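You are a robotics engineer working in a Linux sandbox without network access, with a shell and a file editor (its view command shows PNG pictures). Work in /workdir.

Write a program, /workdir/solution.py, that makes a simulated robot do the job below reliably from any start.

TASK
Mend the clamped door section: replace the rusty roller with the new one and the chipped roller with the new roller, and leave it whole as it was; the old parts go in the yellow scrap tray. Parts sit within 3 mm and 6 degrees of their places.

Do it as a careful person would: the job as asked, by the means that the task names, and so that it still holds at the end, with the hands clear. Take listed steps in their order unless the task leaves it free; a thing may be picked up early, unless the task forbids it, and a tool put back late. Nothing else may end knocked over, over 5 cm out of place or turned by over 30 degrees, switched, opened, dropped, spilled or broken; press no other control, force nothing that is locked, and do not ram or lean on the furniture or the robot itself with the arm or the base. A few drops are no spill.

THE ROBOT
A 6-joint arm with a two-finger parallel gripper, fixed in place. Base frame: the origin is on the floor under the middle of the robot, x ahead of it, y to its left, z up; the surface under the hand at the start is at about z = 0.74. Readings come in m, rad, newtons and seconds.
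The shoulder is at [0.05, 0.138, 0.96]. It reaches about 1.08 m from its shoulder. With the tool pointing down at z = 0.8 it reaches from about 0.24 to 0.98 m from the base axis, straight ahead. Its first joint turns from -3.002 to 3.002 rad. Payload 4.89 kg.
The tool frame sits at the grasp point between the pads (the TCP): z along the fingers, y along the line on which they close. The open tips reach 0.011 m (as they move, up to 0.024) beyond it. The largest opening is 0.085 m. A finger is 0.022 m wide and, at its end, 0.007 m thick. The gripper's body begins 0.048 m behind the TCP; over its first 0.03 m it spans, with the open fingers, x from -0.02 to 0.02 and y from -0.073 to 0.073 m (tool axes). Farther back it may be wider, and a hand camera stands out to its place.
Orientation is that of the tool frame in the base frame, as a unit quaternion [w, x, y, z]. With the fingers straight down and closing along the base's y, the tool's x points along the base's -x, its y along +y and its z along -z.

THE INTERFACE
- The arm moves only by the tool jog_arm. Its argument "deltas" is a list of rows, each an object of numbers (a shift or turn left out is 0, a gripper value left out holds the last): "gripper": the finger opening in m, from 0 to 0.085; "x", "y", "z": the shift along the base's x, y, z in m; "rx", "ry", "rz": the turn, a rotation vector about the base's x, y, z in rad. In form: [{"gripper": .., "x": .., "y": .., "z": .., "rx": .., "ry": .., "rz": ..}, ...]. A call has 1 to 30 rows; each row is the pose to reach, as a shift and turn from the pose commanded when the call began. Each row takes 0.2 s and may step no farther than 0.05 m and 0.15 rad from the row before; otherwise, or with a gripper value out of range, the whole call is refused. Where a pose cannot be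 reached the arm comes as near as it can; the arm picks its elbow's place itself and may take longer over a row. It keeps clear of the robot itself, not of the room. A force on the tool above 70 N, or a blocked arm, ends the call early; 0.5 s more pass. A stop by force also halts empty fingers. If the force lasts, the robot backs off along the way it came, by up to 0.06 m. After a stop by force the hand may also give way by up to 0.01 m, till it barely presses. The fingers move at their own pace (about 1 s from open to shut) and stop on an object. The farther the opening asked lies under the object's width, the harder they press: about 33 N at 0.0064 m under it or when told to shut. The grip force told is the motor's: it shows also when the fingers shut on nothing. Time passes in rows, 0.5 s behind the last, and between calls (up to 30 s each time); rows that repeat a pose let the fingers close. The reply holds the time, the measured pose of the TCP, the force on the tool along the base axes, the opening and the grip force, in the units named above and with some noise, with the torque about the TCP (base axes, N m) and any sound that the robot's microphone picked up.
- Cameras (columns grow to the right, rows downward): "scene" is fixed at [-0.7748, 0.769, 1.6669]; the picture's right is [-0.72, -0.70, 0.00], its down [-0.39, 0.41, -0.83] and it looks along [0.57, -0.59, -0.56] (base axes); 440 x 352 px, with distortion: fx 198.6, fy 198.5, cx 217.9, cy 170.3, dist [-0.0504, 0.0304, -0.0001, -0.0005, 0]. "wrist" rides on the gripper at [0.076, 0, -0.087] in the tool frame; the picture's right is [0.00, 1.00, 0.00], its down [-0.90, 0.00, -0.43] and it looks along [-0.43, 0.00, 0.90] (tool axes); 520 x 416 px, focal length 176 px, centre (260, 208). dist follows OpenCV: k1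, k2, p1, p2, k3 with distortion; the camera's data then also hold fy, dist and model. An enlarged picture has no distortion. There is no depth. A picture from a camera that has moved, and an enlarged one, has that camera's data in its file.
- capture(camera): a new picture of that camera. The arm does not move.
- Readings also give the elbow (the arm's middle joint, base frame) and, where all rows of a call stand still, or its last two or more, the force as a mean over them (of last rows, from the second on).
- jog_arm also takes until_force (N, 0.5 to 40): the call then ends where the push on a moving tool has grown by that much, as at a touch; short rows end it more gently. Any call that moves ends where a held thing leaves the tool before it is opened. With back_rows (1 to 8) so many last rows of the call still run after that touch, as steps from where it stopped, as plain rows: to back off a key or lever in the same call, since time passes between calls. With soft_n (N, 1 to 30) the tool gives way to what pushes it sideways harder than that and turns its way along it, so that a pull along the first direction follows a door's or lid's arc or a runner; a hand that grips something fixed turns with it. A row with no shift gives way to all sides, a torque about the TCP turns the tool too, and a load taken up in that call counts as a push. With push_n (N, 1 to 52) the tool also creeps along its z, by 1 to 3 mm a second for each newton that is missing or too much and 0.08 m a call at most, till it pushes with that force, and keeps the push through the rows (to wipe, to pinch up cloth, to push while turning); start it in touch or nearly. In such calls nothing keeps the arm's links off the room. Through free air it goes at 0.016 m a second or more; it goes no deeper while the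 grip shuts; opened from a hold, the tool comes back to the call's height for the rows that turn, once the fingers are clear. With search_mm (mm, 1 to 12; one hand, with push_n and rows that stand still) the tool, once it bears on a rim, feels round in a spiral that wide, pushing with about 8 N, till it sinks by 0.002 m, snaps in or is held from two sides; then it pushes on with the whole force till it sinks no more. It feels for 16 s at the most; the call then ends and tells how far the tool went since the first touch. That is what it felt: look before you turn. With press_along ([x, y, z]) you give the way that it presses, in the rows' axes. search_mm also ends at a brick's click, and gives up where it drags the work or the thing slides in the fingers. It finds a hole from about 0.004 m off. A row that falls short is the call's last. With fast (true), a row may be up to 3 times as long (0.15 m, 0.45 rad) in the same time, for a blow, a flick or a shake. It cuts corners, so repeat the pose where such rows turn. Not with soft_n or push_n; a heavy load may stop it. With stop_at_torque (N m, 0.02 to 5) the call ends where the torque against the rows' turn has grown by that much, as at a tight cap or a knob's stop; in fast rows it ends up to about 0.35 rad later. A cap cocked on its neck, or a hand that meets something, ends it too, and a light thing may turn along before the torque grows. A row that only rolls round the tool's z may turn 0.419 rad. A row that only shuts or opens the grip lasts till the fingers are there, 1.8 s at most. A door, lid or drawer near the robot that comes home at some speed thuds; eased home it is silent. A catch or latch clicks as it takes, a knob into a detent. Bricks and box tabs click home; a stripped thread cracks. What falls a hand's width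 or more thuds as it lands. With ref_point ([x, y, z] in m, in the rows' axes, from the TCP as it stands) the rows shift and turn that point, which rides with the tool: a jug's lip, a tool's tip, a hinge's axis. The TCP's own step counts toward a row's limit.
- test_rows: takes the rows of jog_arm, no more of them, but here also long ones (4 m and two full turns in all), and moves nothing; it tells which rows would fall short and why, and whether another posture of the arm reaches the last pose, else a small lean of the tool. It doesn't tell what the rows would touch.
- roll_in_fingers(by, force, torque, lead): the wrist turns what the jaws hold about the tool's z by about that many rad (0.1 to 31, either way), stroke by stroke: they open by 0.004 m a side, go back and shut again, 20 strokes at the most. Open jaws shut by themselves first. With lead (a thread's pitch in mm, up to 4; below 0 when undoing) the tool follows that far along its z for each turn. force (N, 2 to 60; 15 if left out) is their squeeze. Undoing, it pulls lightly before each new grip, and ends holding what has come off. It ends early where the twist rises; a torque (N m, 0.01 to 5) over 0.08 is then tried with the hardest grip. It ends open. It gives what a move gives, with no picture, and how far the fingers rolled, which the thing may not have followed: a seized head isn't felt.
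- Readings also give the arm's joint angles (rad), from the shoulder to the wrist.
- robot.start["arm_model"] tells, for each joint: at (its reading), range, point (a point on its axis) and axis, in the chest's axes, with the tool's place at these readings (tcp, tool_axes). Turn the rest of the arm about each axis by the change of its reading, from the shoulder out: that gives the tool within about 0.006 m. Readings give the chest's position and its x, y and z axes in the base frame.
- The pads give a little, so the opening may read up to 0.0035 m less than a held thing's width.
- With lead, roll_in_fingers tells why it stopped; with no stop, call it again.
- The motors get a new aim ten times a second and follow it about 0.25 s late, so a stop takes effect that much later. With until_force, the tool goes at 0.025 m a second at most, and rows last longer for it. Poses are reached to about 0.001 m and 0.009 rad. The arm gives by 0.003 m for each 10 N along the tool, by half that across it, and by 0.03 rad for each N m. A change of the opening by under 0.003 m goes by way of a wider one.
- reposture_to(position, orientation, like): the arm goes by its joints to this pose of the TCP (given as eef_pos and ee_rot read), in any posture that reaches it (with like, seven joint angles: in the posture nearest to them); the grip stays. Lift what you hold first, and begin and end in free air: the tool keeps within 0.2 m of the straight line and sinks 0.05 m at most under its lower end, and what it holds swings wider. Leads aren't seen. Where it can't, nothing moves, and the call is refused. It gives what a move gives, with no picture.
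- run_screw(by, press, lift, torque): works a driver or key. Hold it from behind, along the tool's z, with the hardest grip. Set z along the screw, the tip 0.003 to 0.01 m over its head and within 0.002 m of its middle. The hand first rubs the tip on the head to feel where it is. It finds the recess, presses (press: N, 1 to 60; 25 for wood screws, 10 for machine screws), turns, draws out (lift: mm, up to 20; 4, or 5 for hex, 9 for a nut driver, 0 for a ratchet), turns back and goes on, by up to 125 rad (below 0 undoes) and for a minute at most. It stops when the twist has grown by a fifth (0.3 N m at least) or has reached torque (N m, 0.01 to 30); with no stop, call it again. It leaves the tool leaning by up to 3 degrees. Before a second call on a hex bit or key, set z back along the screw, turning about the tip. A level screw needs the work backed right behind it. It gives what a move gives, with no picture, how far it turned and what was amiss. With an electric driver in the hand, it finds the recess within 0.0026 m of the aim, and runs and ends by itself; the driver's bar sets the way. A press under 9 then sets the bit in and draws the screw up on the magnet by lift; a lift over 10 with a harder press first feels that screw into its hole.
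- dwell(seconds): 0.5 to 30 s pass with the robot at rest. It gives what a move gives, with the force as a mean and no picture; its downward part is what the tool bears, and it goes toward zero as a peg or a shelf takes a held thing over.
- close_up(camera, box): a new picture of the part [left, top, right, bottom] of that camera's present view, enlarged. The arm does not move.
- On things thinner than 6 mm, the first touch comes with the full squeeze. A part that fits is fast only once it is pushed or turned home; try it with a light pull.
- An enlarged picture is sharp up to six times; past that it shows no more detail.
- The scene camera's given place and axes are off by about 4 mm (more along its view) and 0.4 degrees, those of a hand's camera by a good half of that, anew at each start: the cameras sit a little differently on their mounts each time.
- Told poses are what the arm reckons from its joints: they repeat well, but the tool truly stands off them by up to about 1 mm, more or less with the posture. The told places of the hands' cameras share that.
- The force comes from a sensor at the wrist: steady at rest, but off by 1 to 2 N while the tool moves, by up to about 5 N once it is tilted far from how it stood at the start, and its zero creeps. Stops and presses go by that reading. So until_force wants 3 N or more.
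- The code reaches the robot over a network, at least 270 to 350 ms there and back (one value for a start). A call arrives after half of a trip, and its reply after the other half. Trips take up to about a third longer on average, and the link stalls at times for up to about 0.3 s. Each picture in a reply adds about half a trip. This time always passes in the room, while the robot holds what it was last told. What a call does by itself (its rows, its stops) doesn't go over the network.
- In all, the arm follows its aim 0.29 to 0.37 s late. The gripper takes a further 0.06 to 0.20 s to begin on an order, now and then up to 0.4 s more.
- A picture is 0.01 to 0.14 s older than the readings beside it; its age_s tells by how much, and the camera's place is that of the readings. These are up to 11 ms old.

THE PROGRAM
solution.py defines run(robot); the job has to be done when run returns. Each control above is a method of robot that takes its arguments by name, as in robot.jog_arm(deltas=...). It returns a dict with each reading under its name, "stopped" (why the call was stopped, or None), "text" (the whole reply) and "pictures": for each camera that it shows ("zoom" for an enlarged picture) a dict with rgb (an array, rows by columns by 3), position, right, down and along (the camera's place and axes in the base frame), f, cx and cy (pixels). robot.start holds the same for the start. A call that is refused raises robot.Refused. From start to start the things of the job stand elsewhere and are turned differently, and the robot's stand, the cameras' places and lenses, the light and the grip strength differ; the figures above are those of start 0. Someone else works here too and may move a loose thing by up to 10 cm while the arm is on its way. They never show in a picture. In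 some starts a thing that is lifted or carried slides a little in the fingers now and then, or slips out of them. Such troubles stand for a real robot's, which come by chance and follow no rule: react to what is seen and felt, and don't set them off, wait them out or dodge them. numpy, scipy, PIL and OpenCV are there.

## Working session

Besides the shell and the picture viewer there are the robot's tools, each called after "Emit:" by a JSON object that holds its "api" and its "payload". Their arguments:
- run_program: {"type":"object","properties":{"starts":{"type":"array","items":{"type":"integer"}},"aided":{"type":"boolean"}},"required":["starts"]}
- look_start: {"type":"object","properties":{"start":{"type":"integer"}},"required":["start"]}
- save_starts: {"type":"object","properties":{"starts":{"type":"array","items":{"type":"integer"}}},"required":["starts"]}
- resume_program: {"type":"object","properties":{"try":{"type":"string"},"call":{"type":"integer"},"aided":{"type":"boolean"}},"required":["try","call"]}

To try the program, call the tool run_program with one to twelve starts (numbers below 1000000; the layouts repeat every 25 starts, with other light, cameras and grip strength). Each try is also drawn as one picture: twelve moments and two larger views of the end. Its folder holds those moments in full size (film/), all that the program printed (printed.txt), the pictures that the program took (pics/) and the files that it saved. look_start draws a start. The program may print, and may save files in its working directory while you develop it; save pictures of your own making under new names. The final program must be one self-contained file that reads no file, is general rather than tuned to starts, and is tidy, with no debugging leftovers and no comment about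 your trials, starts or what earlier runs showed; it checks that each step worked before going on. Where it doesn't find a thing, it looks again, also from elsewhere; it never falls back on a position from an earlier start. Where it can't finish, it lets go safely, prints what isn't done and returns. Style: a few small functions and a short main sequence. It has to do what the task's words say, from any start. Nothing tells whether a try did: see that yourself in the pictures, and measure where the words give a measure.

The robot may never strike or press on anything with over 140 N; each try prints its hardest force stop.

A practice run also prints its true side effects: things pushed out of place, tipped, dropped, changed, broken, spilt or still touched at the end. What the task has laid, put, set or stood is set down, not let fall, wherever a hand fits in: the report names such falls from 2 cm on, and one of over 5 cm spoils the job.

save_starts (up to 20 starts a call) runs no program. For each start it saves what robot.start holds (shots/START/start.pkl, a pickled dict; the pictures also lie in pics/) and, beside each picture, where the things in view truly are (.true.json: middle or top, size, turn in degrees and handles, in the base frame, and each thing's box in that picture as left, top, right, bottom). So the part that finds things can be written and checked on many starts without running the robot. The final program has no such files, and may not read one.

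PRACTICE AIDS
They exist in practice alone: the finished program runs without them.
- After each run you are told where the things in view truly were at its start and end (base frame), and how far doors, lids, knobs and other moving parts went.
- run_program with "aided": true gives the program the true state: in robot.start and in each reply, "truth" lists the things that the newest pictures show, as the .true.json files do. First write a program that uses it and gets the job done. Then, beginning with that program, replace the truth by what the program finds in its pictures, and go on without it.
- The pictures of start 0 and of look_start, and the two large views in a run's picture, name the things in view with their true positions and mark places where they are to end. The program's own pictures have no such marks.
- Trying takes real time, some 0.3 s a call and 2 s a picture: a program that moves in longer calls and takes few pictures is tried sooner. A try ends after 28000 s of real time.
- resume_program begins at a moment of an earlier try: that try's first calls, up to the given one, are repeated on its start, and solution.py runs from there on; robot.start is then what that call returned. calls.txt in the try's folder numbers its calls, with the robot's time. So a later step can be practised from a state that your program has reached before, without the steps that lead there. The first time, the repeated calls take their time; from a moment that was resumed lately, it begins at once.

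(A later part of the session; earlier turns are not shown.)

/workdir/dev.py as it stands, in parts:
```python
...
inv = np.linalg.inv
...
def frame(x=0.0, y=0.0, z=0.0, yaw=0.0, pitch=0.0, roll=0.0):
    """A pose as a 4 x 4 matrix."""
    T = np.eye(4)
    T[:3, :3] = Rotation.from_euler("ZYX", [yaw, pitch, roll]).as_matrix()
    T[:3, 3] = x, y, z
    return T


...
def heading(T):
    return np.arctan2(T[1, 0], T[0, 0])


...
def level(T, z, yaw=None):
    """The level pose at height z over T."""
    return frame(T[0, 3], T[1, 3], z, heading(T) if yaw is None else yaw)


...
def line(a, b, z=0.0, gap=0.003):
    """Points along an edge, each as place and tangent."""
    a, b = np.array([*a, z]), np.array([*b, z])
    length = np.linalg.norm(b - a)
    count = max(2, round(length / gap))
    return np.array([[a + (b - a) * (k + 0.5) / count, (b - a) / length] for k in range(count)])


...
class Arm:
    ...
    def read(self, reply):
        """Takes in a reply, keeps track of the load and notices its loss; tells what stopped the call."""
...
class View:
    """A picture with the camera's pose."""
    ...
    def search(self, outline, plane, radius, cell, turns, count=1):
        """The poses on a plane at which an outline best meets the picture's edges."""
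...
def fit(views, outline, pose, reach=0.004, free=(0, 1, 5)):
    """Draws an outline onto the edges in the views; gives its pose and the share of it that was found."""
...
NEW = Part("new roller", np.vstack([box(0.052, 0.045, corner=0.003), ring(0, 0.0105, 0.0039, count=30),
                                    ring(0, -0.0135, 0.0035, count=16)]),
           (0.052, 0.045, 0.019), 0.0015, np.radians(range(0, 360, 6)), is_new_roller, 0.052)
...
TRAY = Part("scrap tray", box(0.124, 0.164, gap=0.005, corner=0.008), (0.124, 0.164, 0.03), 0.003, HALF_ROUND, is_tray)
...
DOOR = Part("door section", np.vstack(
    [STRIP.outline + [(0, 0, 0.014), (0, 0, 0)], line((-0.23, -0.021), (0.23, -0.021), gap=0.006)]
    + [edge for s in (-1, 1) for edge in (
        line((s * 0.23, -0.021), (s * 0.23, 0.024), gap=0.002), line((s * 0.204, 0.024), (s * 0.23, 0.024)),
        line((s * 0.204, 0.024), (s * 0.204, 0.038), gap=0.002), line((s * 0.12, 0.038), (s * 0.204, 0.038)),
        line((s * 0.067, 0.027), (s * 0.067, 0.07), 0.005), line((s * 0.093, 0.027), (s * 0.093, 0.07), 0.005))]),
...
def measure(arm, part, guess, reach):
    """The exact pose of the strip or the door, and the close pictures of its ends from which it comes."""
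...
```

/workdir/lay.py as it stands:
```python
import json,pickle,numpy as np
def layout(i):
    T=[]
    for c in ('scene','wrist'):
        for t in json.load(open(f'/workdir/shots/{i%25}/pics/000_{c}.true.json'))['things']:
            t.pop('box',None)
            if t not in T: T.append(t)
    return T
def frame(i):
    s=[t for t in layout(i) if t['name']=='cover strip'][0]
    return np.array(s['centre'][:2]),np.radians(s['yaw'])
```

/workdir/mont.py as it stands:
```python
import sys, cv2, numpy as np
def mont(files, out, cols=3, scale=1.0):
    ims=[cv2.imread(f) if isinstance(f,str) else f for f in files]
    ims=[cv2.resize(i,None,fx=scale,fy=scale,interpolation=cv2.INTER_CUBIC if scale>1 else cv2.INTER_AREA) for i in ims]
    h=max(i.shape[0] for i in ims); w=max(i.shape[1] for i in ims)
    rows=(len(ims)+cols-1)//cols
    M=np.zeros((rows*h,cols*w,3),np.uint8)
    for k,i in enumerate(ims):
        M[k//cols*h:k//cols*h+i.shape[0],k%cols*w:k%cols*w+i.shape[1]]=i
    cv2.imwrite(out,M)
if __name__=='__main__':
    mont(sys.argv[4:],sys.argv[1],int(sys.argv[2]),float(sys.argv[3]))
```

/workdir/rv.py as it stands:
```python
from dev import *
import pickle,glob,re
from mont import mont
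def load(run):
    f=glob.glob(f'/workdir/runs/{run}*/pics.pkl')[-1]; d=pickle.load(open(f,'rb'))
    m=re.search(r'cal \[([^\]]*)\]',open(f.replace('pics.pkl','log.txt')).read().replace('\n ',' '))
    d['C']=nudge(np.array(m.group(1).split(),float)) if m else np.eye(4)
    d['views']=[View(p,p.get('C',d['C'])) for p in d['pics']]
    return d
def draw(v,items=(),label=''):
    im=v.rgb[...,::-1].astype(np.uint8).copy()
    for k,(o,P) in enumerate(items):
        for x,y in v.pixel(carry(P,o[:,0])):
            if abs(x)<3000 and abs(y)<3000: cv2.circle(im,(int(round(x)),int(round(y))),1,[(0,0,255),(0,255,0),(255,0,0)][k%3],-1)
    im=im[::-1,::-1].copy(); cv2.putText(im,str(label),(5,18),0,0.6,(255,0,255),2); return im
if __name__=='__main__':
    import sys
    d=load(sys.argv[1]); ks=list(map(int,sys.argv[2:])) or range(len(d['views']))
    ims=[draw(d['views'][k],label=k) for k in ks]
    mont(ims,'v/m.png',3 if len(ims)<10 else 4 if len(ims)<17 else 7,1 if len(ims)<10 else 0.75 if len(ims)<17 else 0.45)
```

```bash
cd /workdir && grep -h -A2 "> take_loose_roller" runs/017_start127/log.txt | head -0; awk '/> insert_roller/{c++} c==2' runs/017_start127/log.txt | grep -E "< locate|loose_grip|< free_place|> take " | head -12 | cut -c1-160; echo; for s in 123 126; do grep -E "door moved|measure|< find_door" -B1 runs/017_start$s/log.txt | grep -v "^--" | head -14 | cut -c1-140; done; echo; grep -B32 "did not go into" runs/017_start123/log.txt | cut -c1-150; grep -B8 "is not where it was" runs/017_start124/log.txt | head -12| cut -c1-170;  grep -B3 "tray has moved" runs/017_start12[1236]/log.txt | grep pic | cut -c1-50 | awk 'NR%3==1'
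```

```text
    < locate new roller(-0.2395 -0.1493 0.7590 y0.0)
    > take new roller(-0.2395 -0.1493 0.7590 y0.0) rel[ 0.     -0.0235  0.0045]lean0
    > take rivet(-0.3031 -0.0598 0.7810 y0.1) rel[0.     0.     0.0155]lean0
    > take rivet(0.1650 0.0000 0.8030 y-0.0) rel[0.     0.     0.0155]lean0
    < locate scrap tray(0.3251 -0.0506 0.7700 y-27.5)
  > take chipped roller(0.1650 -0.0105 0.7870 y-0.0) rel[ 0.     -0.0235  0.0045]lean0
  < locate scrap tray(0.3234 -0.0537 0.7700 y-27.5)

    < fit [(0.6789 0.5105 0.7893 y-43.9) 0.7023]
  < find_door (-0.0000 0.0000 0.7920 y-0.0)
  < calibrate (-0.3256 -0.0597 0.7700 y-1.2)
  > measure door section (-0.0000 0.0000 0.7920 y-0.0) 0.0080
    < fit [(0.0006 -0.0026 0.7920 y-0.1) 0.6308]
  ! measure Miss('the ends of the door section are not where they should be')
    < fit [(0.0008 -0.0048 0.7913 y-1.2) 0.8883]
  < find_door (0.0000 0.0000 0.7920 y0.0)
  < calibrate (-0.3252 -0.0617 0.7700 y0.0)
  > measure door section (0.0000 0.0000 0.7920 y0.0) 0.0080
    < fit [(0.0001 -0.0008 0.7920 y0.1) 0.9705]
  door moved by (0.0001 -0.0008 0.7920 y0.1)
  < measure [(-0.0000 0.0000 0.7920 y-0.0) [. .]]
    < fit [(0.6429 0.5470 0.7871 y-44.9) 0.7485]
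  < find_door (0.0000 0.0000 0.7920 y-0.0)
  < calibrate (-0.3235 -0.0654 0.7700 y-0.1)
  > measure door section (0.0000 0.0000 0.7920 y-0.0) 0.0080
    < fit [(0.0013 -0.0004 0.7920 y-0.1) 0.6370]
  ! measure Miss('the ends of the door section are not where they should be')
    < fit [(0.0010 -0.0050 0.7913 y-0.3) 0.8367]
  < find_door (0.0000 0.0000 0.7920 y-0.0)
  < calibrate (-0.3243 -0.0620 0.7700 y0.2)
  > measure door section (0.0000 0.0000 0.7920 y-0.0) 0.0080
    < fit [(0.0004 -0.0010 0.7920 y0.2) 0.9894]
  door moved by (0.0004 -0.0010 0.7920 y0.2)
  < measure [(-0.0000 0.0000 0.7920 y0.0) [. .]]

      < fit [(-0.2170 -0.0087 0.7590 y174.3) 0.5456]
    < locate new roller(-0.2399 -0.1499 0.7590 y-0.3)
    > take new roller(-0.2399 -0.1499 0.7590 y-0.3) rel[ 0.     -0.0235  0.0045]lean0
      #113 t240 jog 6 (-0.2398 -0.1737 0.8521 y-0.2) lean0 F(-0.0 0.4 -0.5) w0.0668  
      #114 t242 jog 3 (-0.2398 -0.1735 0.7987 y-0.2) lean0 F(-0.4 -0.6 -0.8) w0.0668  
      #115 pic31 new rol(-0.2402 -0.1511 0.7490 y0.0)t0
      < fit [(-0.2403 -0.1508 0.7590 y-0.5) 0.9284]
      #116 t244 jog 2 (-0.2405 -0.1743 0.7938 y-0.2) lean0 F(-0.1 -0.4 -0.8) w0.0668  
      #117 t247 jog 12 until_force=6 (-0.2405 -0.1745 0.7635 y-0.7) lean0 F(-0.4 -0.0 -0.4) w0.0668  
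      #118 t249 jog 3 (-0.2405 -0.1745 0.7637 y-0.7) lean0 F(0.1 -0.1 -0.7) w0.0520  
    #119 pic32 new rol(-0.2402 -0.1511 0.7490 y0.0)t0
    HELD new roller [ 0.     -0.0003 -0.0005] tilt 0 want 0
    < fit [(-0.2405 -0.1507 0.7590 y-0.4) 0.9519]
  < seen_hold rel[-0.0237  0.0003  0.0048]lean0
  #120 t251 jog 2 (-0.2405 -0.1743 0.7969 y-0.7) lean0 F(-0.1 -0.2 -1.6) w0.0520  
  #121 t253 jog 5 (-0.1651 -0.0740 0.7972 y-0.2) lean0 F(0.3 -0.8 -1.4) w0.0520  
  #122 t254 jog 2 (-0.1653 -0.0742 0.7914 y-0.2) lean0 F(0.5 -0.2 -0.8) w0.0520  
    #123 pic33 new rol(-0.1653 -0.0506 0.7770 y0.0)t0
    HELD new roller [-0.     -0.0001 -0.0002] tilt 0 want 0
    < fit [(-0.1654 -0.0503 0.7867 y0.2) 0.9427]
  < seen_hold rel[-0.0239  0.0001  0.0048]lean0
  #124 t256 jog 2 (-0.1652 -0.0739 0.7922 y-0.2) lean0 F(-0.5 -0.8 -1.4) w0.0520  
  #125 t258 jog 19 until_force=6 (-0.1648 -0.0663 0.7917 y-0.2) lean0 F(-0.1 -1.0 -2.0) w0.0520 stopped in row 6: the force on the tool changed  
  #126 t260 jog 2 (-0.1651 -0.0739 0.7935 y-0.2) lean1 F(-0.2 -0.2 -2.0) w0.0520  
  #127 t262 jog 19 until_force=6 (-0.1656 -0.0660 0.7928 y-0.2) lean1 F(-0.1 -0.5 -1.6) w0.0520 stopped in row 6: the force on the tool changed  
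  #128 t263 jog 2 (-0.1647 -0.0745 0.7915 y-0.2) lean0 F(-0.8 0.1 -2.0) w0.0520  
  #129 t265 jog 19 until_force=6 (-0.1650 -0.0663 0.7905 y-0.2) lean0 F(-0.6 -0.4 -2.1) w0.0520 stopped in row 6: the force on the tool changed  
  #130 t267 jog 2 (-0.1647 -0.0740 0.7949 y-0.2) lean1 F(-0.4 -0.8 -1.5) w0.0520  
  #131 t269 jog 19 until_force=6 (-0.1655 -0.0663 0.7943 y-0.2) lean1 F(-0.1 -0.8 -1.7) w0.0520 stopped in row 6: the force on the tool changed  
  #132 t270 jog 2 (-0.1641 -0.0740 0.7913 y-0.2) lean0 F(0.1 0.1 -1.7) w0.0520  
  #133 t272 jog 19 until_force=6 (-0.1651 -0.0664 0.7899 y-0.2) lean0 F(-1.2 -1.6 -1.5) w0.0520 stopped in row 6: the force on the tool changed  
  #134 t274 jog 2 (-0.1646 -0.0737 0.7932 y-0.2) lean1 F(0.1 -0.4 -1.2) w0.0520  
! insert_roller Miss('the new roller did not go into its pocket')
    < free_place (-0.1800 -0.0900 0.7590 y0.0)
    #76 t167 jog 22 (-0.2851 0.0073 0.9413 y-129.9) lean7 F(-0.4 0.0 -0.6) w0.0662  
    #77 t169 jog 5 (-0.3225 0.0409 0.9237 y-153.4) lean9 F(-0.1 -0.3 -0.5) w0.0662  
    > take new roller(-0.3113 0.0206 0.7590 y-153.4) rel[ 0.     -0.0233  0.0047]lean9
      #78 t170 jog 3 (-0.3219 0.0421 0.8520 y-153.4) lean9 F(0.6 -0.6 -0.5) w0.0662  
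      #79 t172 jog 3 (-0.3218 0.0409 0.7986 y-153.4) lean9 F(-0.1 -0.4 0.3) w0.0662  
      #80 pic20 new rol(-0.2614 0.0669 0.7490 y-107.1)t0
      < fit [(-0.3110 0.0200 0.7590 y-152.7) 0.0801]
    ! take Miss('the new roller is not where it was')
  ! take_loose_roller Miss('the new roller is not where it was')
! insert_roller Miss('the new roller is not where it was')
runs/017_start121/log.txt-  #147 pic31 chipped(0.3
runs/017_start122/log.txt-  #202 pic44 chipped(0.3
runs/017_start122/log.txt-  #223 pic50 chipped(0.3
runs/017_start123/log.txt-  #217 pic49 chipped(0.3
runs/017_start123/log.txt-  #238 pic55 chipped(0.3
runs/017_start126/log.txt-  #181 pic43 chipped(0.3
runs/017_start126/log.txt-  #202 pic49 chipped(0.3
```

```bash
cd /workdir && awk '/> insert_roller/{c++} c==4' runs/017_start127/log.txt | grep -E "< locate|loose_grip|< free_place|> take " | head -9 | cut -c1-160; cat > t11.py <<'E'
from rv import *
ims=[]
for run,k in (('017_start121',31),('017_start122',44),('017_start126',43)):
    d=load(run); txt=open(f'runs/{run}/log.txt').read().split(f' pic{k} ')[0]
    m=re.findall(r'< locate scrap tray\((\S+) (\S+) (\S+) y(\S+)\)',txt)[-1]; x,y,z,a=map(float,m); P=d['D']@frame(x,y,z,np.radians(a))
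    v=d['views'][k]; ims.append(draw(v,[(TRAY.outline,P),(TRAY.outline,v.search(TRAY.outline,P,0.05,0.002,[0])[0])],run))
for run in ('017_start123','017_start126'):
    d=load(run); txt=open(f'runs/{run}/log.txt').read().split('! measure')[0]; ks=list(map(int,re.findall(r' pic(\d+)',txt)))[-2:]
    for k in ks: ims.append(draw(d['views'][k],[(DOOR.outline,level(d['D'],0.792))],run))
d=load('017_start123'); ims.append(draw(d['views'][33],[(NEW.outline,d['D']@frame(-0.165,-0.0105,0.787))],'123'))
d=load('017_start127'); txt=open(f'runs/017_start127/log.txt').read().split('> insert_roller')[4].split('< locate')[0]; k=int(re.findall(r' pic(\d+)',txt)[-1]); ims.append(draw(d['views'][k],label='127'))
mont(ims,'v/m.png',3,1)
E
python3 t11.py
```

```text
    < locate new roller(0.1201 -0.1298 0.7590 y0.2)
    < loose_grip rel[0.     0.     0.0033]lean0
    < free_place (-0.0600 -0.1300 0.7590 y-0.0)
    > take new roller(0.1201 -0.1298 0.7590 y0.2) rel[0.     0.     0.0033]lean0
    < locate new roller(-0.0602 -0.1293 0.7590 y0.3)
    < loose_grip rel[0.     0.     0.0033]lean0
    < free_place (0.1200 -0.1300 0.7590 y-0.0)
    > take new roller(-0.0602 -0.1293 0.7590 y0.3) rel[0.     0.     0.0033]lean0
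    < locate new roller(0.1206 -0.1297 0.7590 y-0.1)
```

View /workdir/v/m.png

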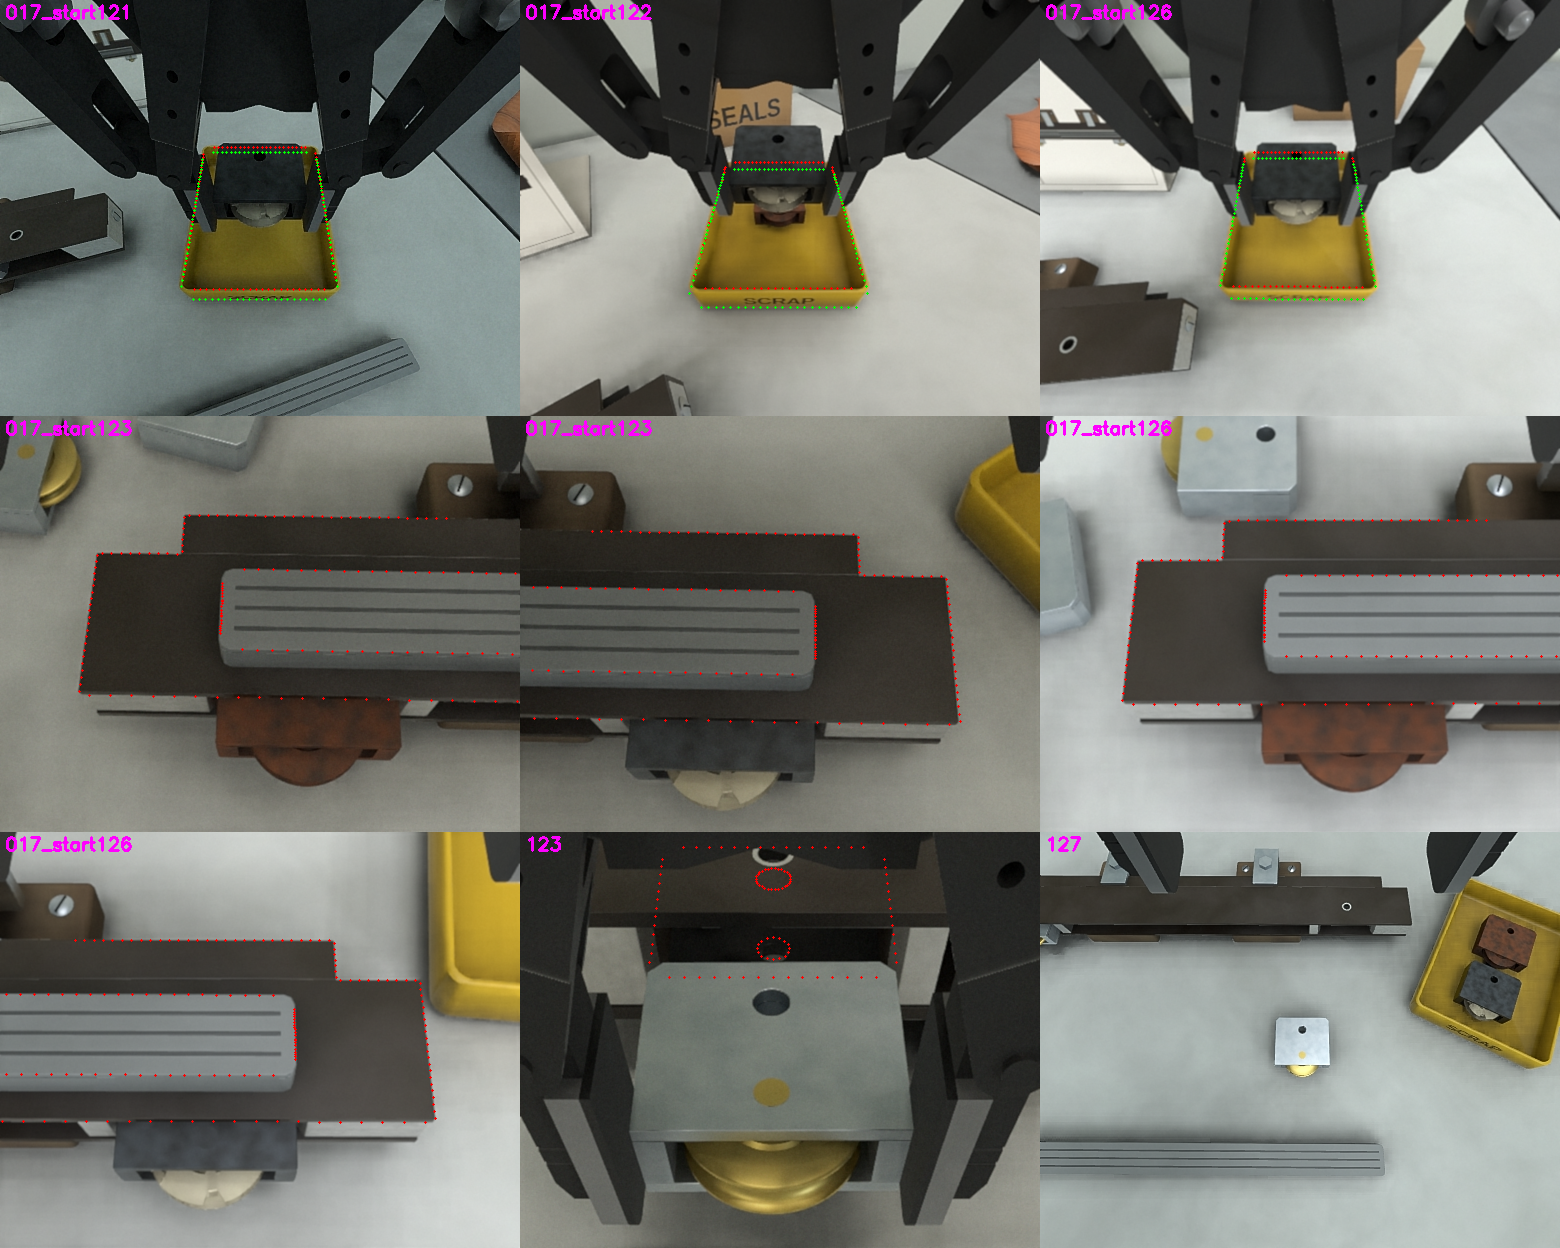

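```bash
cd /workdir && grep -h "HELD" runs/017_start*/log.txt | sed 's/^ *//' | awk '{n=$2" "$3; gsub(/[\[\]]/," "); x=$4;y=$5;z=$6; if (x*x+y*y>0.0013^2 || ($3!="rivet" && z*z>0.0016^2) || ($8-$10)^2>1) print}' | sort | uniq -c | sort -rn | head -12; grep -h "HELD push" runs/017_start*/log.txt | awk '{gsub(/[\[\]]/," "); print $6}' | sort -n | sed -n '1p;$p'; grep -h -B4 "left the" runs/017_start120/log.txt | grep -E "^ *#" | cut -c1-130; grep -h "rusty r(-0.16" runs/017_start123/log.txt | head -3 | cut -c1-150
echo; for s in 120 121 122 123 124 125 126 127; do grep -A12 "< seen_hold" runs/017_start$s/log.txt | grep -E "until_force=6|seen_hold" | awk '/seen/{printf "%s ", $3$4$5} /until/{printf "| %s %s %s %s ", $6,$7,$8,$10} END{print ""}' | sed 's/lean0//g; s/rel//g' | cut -c1-330; done
```

```text
      1 HELD rusty roller   0.0003 -0.0008 -0.0023  tilt 8 want 14
      1 HELD rusty roller   0.0001 -0.0014 -0.0028  tilt 8 want 14
      1 HELD push rivet   0.0005 -0.0013  0.0004  tilt 0 want 0
      1 HELD new roller  -0.0002 -0.0015 -0.0001  tilt 0 want 0
      1 HELD new roller  -0.0002 -0.0013  0.0003  tilt 0 want 0
      1 HELD new roller  -0.0001 -0.0017  0.0002  tilt 0 want 0
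      1 HELD new roller   0.0006 -0.0013 -0.0001  tilt 0 want 0
      1 HELD new roller   0.0003 -0.0015  0.0003  tilt 0 want 0
      1 HELD new roller   0.0002 -0.0014 -0.0005  tilt 0 want 0
      1 HELD new roller   0.0002 -0.0013  0.0003  tilt 0 want 0
      1 HELD new roller   0.0002  0.0013 -0.0002  tilt 0 want 0
      1 HELD chipped roller  -0.0002 -0.0015  0.0001  tilt 3 want 3
-0.0006
0.0007
      #81 t175 jog 11 until_force=6 (-0.1846 0.0801 0.7626 y12.2) lean0 F(0.3 -0.1 0.2) w0.0664  
      #82 t177 jog 3 (-0.1846 0.0801 0.7629 y12.2) lean0 F(0.4 -0.3 0.4) w0.0540  
      #83 t179 jog 4 (-0.1846 0.0800 0.8519 y12.2) lean0 F(0.1 0.3 -1.2) w0.0540  
      #84 t182 jog 7 (-0.1239 -0.1137 0.8524 y44.3) lean1 F(0.5 0.2 -0.3) w0.0000 stopped in row 7: the held thing left the tool; 
      #55 pic18 push ri(-0.1653 -0.0011 0.7840 y0.0)t0 rusty r(-0.1653 -0.0110 0.7770 y0.0)t0

[-0.02370.00040.0044] [-0.02310.00030.0049] [-0.02350.00030.0049] | (-0.1651 -0.0329 0.7918  [-0.02390.00040.0044] [-0.02450.00060.0044] | (0.1649 -0.0339 0.7922  
[-0.0244-0.00050.0046] [-0.0238-0.00020.0046] | (-0.1655 -0.0335 0.7917  [-0.0235-0.00040.0047] [-0.0241-0.00020.0047] | (0.1648 -0.0334 0.7918  
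[-0.02380.00050.0043] [-0.02360.00040.0043] | (-0.1650 -0.0340 0.7915  
[-0.02370.00030.0048] [-0.02390.00010.0048] | (-0.1648 -0.0663 0.7917  | (-0.1656 -0.0660 0.7928 lean1 | (-0.1650 -0.0663 0.7905  | (-0.1655 -0.0663 0.7943 lean1 | (-0.1651 -0.0664 0.7899  [-0.02370.00030.0045] [-0.0240.00030.0045] | (-0.1654 -0.0336 0.7919  
[-0.0239-0.00050.005 [-0.0234-0.00060.005 | (-0.1650 -0.0333 0.7921  [-0.0243-0.00030.0045] [-0.024-0.00040.0045] | (0.1653 -0.0666 0.7914 lean1 | (0.1651 -0.0345 0.7920  
[-0.02350.00020.004 [-0.02290.0.004 | (-0.1655 -0.0655 0.7906  | (-0.1648 -0.0327 0.7923  [-0.0234-0.00020.0043] [-0.0241-0.00030.0043] | (0.1649 -0.0331 0.7916  
[-0.02360.00080.0049] [-0.02360.00080.0049] | (-0.1649 -0.0332 0.7922  
[-0.0234-0.00040.0049] [-0.0236-0.00010.0049] | (-0.1649 -0.0332 0.7921  
```

```bash
cd /workdir && cat > t12.py <<'E'
from rv import *
import lay
rim=[edge for s in (-1, 1) for edge in (
        line((s * 0.23, -0.021), (s * 0.23, 0.024), gap=0.002), line((s * 0.204, 0.024), (s * 0.23, 0.024)),
        line((s * 0.204, 0.024), (s * 0.204, 0.038), gap=0.002), line((s * 0.12, 0.038), (s * 0.204, 0.038)),
        line((s * 0.067, 0.027), (s * 0.067, 0.07), 0.005), line((s * 0.093, 0.027), (s * 0.093, 0.07), 0.005))]+[line((-0.23, -0.021), (0.23, -0.021), gap=0.006)]
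A=np.vstack(rim); B=DOOR.outline
C=np.vstack(rim+[line((-0.186,0.012),(0.186,0.012),0.014,0.005),line((-0.186,-0.012),(0.186,-0.012),0,0.005)]+[line((x,-0.008),(x,0.008),0.014,0.002) for x in (-0.19,0.19)])
for f in sorted(glob.glob('runs/01[67]_start*/pics.pkl')):
    run=f.split('/')[1]; d=load(run); n=int(run.split('start')[1]); txt=open(f'runs/{run}/log.txt').read()
    if n==116: continue
    c,y=lay.frame(n); y=(y+np.pi/4+np.pi/2)%np.pi-np.pi/2-np.pi/4 if n%25!=11 else y; true=frame(*c,0.792,y)
    k=int(re.findall(r' pic(\d+)',txt.split('< find_door')[0])[-1]); v=View(d['pics'][k],np.eye(4))
    ks=list(map(int,re.findall(r' pic(\d+)',re.split(r'> measure(?:_door| door)',txt)[1])))[:2]; vs=[d['views'][k] for k in ks]
    out=run[4:]
    for O in (A,B,C):
        P,s=fit([v],O,v.search(O,true,0.05,0.003,DOOR.turns)[0],0.006,DOOR.free); E=inv(true)@P
        Q,q=fit(vs,O,level(P,0.792),0.008); F=inv(true)@Q
        out+=' | %5.1f %5.1f %4.1f %.2f > %4.1f %4.1f %4.1f %.2f'%(*E[:2,3]*1000,np.degrees(heading(E)),s,*F[:2,3]*1000,np.degrees(heading(F)),q)
    print(out)
E
python3 t12.py
```

```text
start0 |   1.1  -2.6 -0.1 0.99 >  0.9 -0.5  0.0 0.83 |   1.1  -2.6 -0.1 0.98 >  0.5 -0.5  0.0 0.98 |   1.1  -2.6 -0.0 1.00 >  0.5 -0.5  0.0 0.91
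start114 |  -0.8   2.4  0.1 0.89 >  0.1  0.1 -0.0 0.87 |  -0.8   3.1 -0.0 0.85 >  0.4  0.2 -0.0 0.99 |  -0.8   3.0  0.1 0.99 >  0.4  0.1 -0.0 0.98
start115 |  -2.8  -0.4  0.1 0.95 > -1.1 -1.0  0.0 0.98 |  -2.8   0.4 -0.0 0.75 > -1.1 -0.9  0.0 0.97 |  -2.7  -0.2  0.2 0.93 > -1.1 -0.9  0.0 0.92
start117 |  -2.4  -0.5 -0.1 0.86 >  0.2 -0.8  0.0 0.99 |  -2.4  -0.7 -0.1 0.71 >  0.1 -0.8  0.0 0.93 |  -2.3   0.2  0.1 0.87 >  0.1 -0.8  0.0 0.92
start118 |  -2.0  -0.0 -0.2 1.00 > -0.2 -0.2  0.0 1.00 |  -2.0  -0.0 -0.2 0.98 > -0.2 -0.2  0.1 1.00 |  -2.0   0.0 -0.2 1.00 > -0.2 -0.2  0.0 1.00
start119 |   0.6  -0.2  0.0 0.98 > -0.3 -0.2  0.1 0.82 |   0.6  -0.2 -0.0 0.96 > -0.5 -0.2  0.1 0.93 |   0.6  -0.1  0.0 0.99 > -0.4 -0.2  0.1 0.90
start135 |   0.1   2.9 -0.0 0.97 >  1.2  0.8 -0.0 1.00 |   0.1   3.3 -0.2 0.88 >  1.1  0.9 -0.0 0.99 |   0.2   3.2  0.1 0.96 >  1.1  0.9 -0.0 0.99
start120 |  -4.6  -0.4  0.1 0.99 > -0.5  0.1  0.0 0.99 |  -4.5  -0.4  0.1 0.94 > -0.5  0.2  0.0 0.99 |  -4.6  -0.3  0.1 0.99 > -0.5  0.2  0.0 1.00
start121 |   0.2  -2.5 -0.0 0.99 >  0.2 -0.7 -0.0 0.99 |   0.2  -2.5 -0.1 0.97 >  0.3 -0.6  0.0 0.99 |   0.2  -2.5 -0.0 0.99 >  0.3 -0.6  0.0 0.99
start122 |  -3.0  -3.0  0.1 0.99 > -1.2  0.1  0.0 0.99 |  -3.0  -2.4 -0.1 0.85 > -1.2  0.1 -0.0 0.97 |  -2.9  -2.7  0.2 0.97 > -1.2  0.1 -0.0 0.99
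start123 |  -0.7   2.1 -0.1 0.94 >  0.3  0.4 -0.0 0.99 |  -0.8   2.9 -0.3 0.85 >  0.3  0.4 -0.0 0.99 |  -0.7   2.9  0.1 0.95 >  0.3  0.4 -0.0 0.99
start124 |   2.7  -0.3  0.3 1.00 > -0.1  0.0  0.1 0.98 |   2.7  -0.3  0.2 0.99 > -0.1  0.1  0.1 0.94 |   2.8  -0.2  0.3 1.00 > -0.1  0.0  0.1 0.98
start125 |  -0.3   2.3 -0.1 0.98 >  0.6  0.6  0.0 1.00 |   0.1   6.3  1.3 0.76 >  0.6  3.7  1.1 0.67 |   0.2   6.3  1.4 0.76 >  0.6  5.2  1.5 0.58
start126 |  -2.2   5.4  0.0 0.90 > -0.9  0.3 -0.0 0.99 |  -2.2   5.4 -0.0 0.86 > -0.9  5.9  0.0 0.63 |  -2.2   6.5  0.1 0.93 > -0.8  5.0  0.0 0.58
start127 |   2.3  -0.1  0.2 0.99 >  0.0  0.4  0.0 1.00 |   2.3  -0.1  0.2 0.93 >  0.0  0.4  0.0 0.99 |   2.3  -0.0  0.2 0.99 >  0.0  0.4  0.0 1.00
```

```bash
cd /workdir && grep -n -B7 -A7 "tilt 8 want 14" runs/017_start122/log.txt | grep -E "#|HELD" | cut -c1-150 | head -14; grep -n "^ *12[3-7]\b" runs/017_start123/calls.txt | cut -c1-150; cat > solution.py <<'E'
import numpy as np
def run(robot):
    v=[float(np.cos(np.pi/4)),float(np.sin(np.pi/4)),0.0]
    p0=np.array(robot.start['eef_pos']); t0=robot.start['clock']
    r=robot.jog_arm(deltas=[{}]*3,push_n=8,search_mm=3,press_along=v)
    d=np.array(r['eef_pos'])-p0
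    print(r['clock']-t0, d@v, d@[v[1],-v[0],0], d[2]); print(r['text'])
    r=robot.jog_arm(deltas=[{}]*3)
    d=np.array(r['eef_pos'])-p0
    print(d@v, d@[v[1],-v[0],0], d[2], r['force'])
E
```

```text
123:123 254.9 s close_up
124:124 256.4 s jog_arm
125:125 258.5 s jog_arm
126:126 259.9 s jog_arm
127:127 262.0 s jog_arm
```

Emit:
{"api": "resume_program", "payload": {"try": "017_start123", "call": 125, "aided": true}}

```text
start 123: the program ran to its end; ended at 281 s after 2 calls; force stops 0; side effects: wr roller is still touched; picture: runs/018_start123/film.png
truly, at the start (base frame, m): new roller middle [0.617, 0.733, 0.749], turned -151.0 degrees; new roller middle [0.534, 0.768, 0.749], turned 40.0 degrees; cover strip middle [0.675, 0.506, 0.799], turned -45.0 degrees; rusty roller middle [0.551, 0.615, 0.777], turned -45.0 degrees; chipped roller middle [0.784, 0.382, 0.777], turned -45.0 degrees; yellow scrap tray top [0.953, 0.293, 0.744], turned -8.0 degrees
truly, at the end (base frame, m): new roller middle [0.617, 0.733, 0.749], turned -151.0 degrees; new roller middle [0.551, 0.615, 0.778], turned -45.0 degrees; push rivet middle [0.418, 0.678, 0.763], turned -45.0 degrees; cover strip middle [0.513, 0.343, 0.747], turned -45.0 degrees; rusty roller middle [0.958, 0.322, 0.753], turned -9.0 degrees; chipped roller middle [0.784, 0.382, 0.777], turned -45.0 degrees; yellow scrap tray top [0.953, 0.293, 0.744], turned -8.0 degrees; new roller wheel middle [0.542, 0.606, 0.778], turned to 9.6 degrees (shut 0.0, open 360.0); end block middle [0.361, 0.85, 0.752], turned -42.0 degrees; grease tub middle [0.551, 0.962, 0.775], turned -33.0 degrees; leaflet middle [0.914, 0.684, 0.875], turned -49.0 degrees; side plate middle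 [0.227, 0.871, 0.751], turned -45.0 degrees; grooved wheel middle [0.274, 0.939, 0.746], turned -45.0 degrees; shim box middle [0.7, 1.011, 0.762], turned -50.0 degrees
truly, parts that move: rusty roller wheel turns from 0 (shut) to 360 (open) degrees: 0 at the start, 0 to 0 on the way, 0 at the end; chipped roller wheel turns from 0 (shut) to 360 (open) degrees: 0 at the start, 0 to 0 on the way, 0 at the end; new roller wheel turns from 0 (shut) to 360 (open) degrees: 9.6 at the start, 9.6 to 9.6 on the way, 9.6 at the end
20.80000000000001 0.03309259735953047 -0.0002828427124746683 0.0012999999999999678
clock: 279.3
eef_pos: [0.5354, 0.5993, 0.7928]
ee_rot: [-0.003, -0.379, 0.925, -0.014]
force: [-7.2, -11.6, -1.0]
mean force: [-5.57, -4.29, -1.73]
torque: [0.08, -0.14, -0.01]
gripper_width: 0.052
finger_force: 29.9
joint angles: [0.731, 0.859, 0.0, 1.253, 2.098, 1.593, -0.045]
elbow: [0.295, 0.2199, 1.2381]
joints allow a turn about the tool's z of: [2.967, -2.967]
the tool went since the first touch: [0.0003, 0.0002, 0.0008]
chest position: [-0.0002, -0.0002, 0.96]
chest axes: [[1.0, 0.0, 0.0001], [0.0, 1.0, 0.0003], [-0.0001, -0.0003, 1.0]]
0.03309259735953047 -0.00042426406871196146 0.0012999999999999678 [-6.6, -11.8, -1.0]
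```

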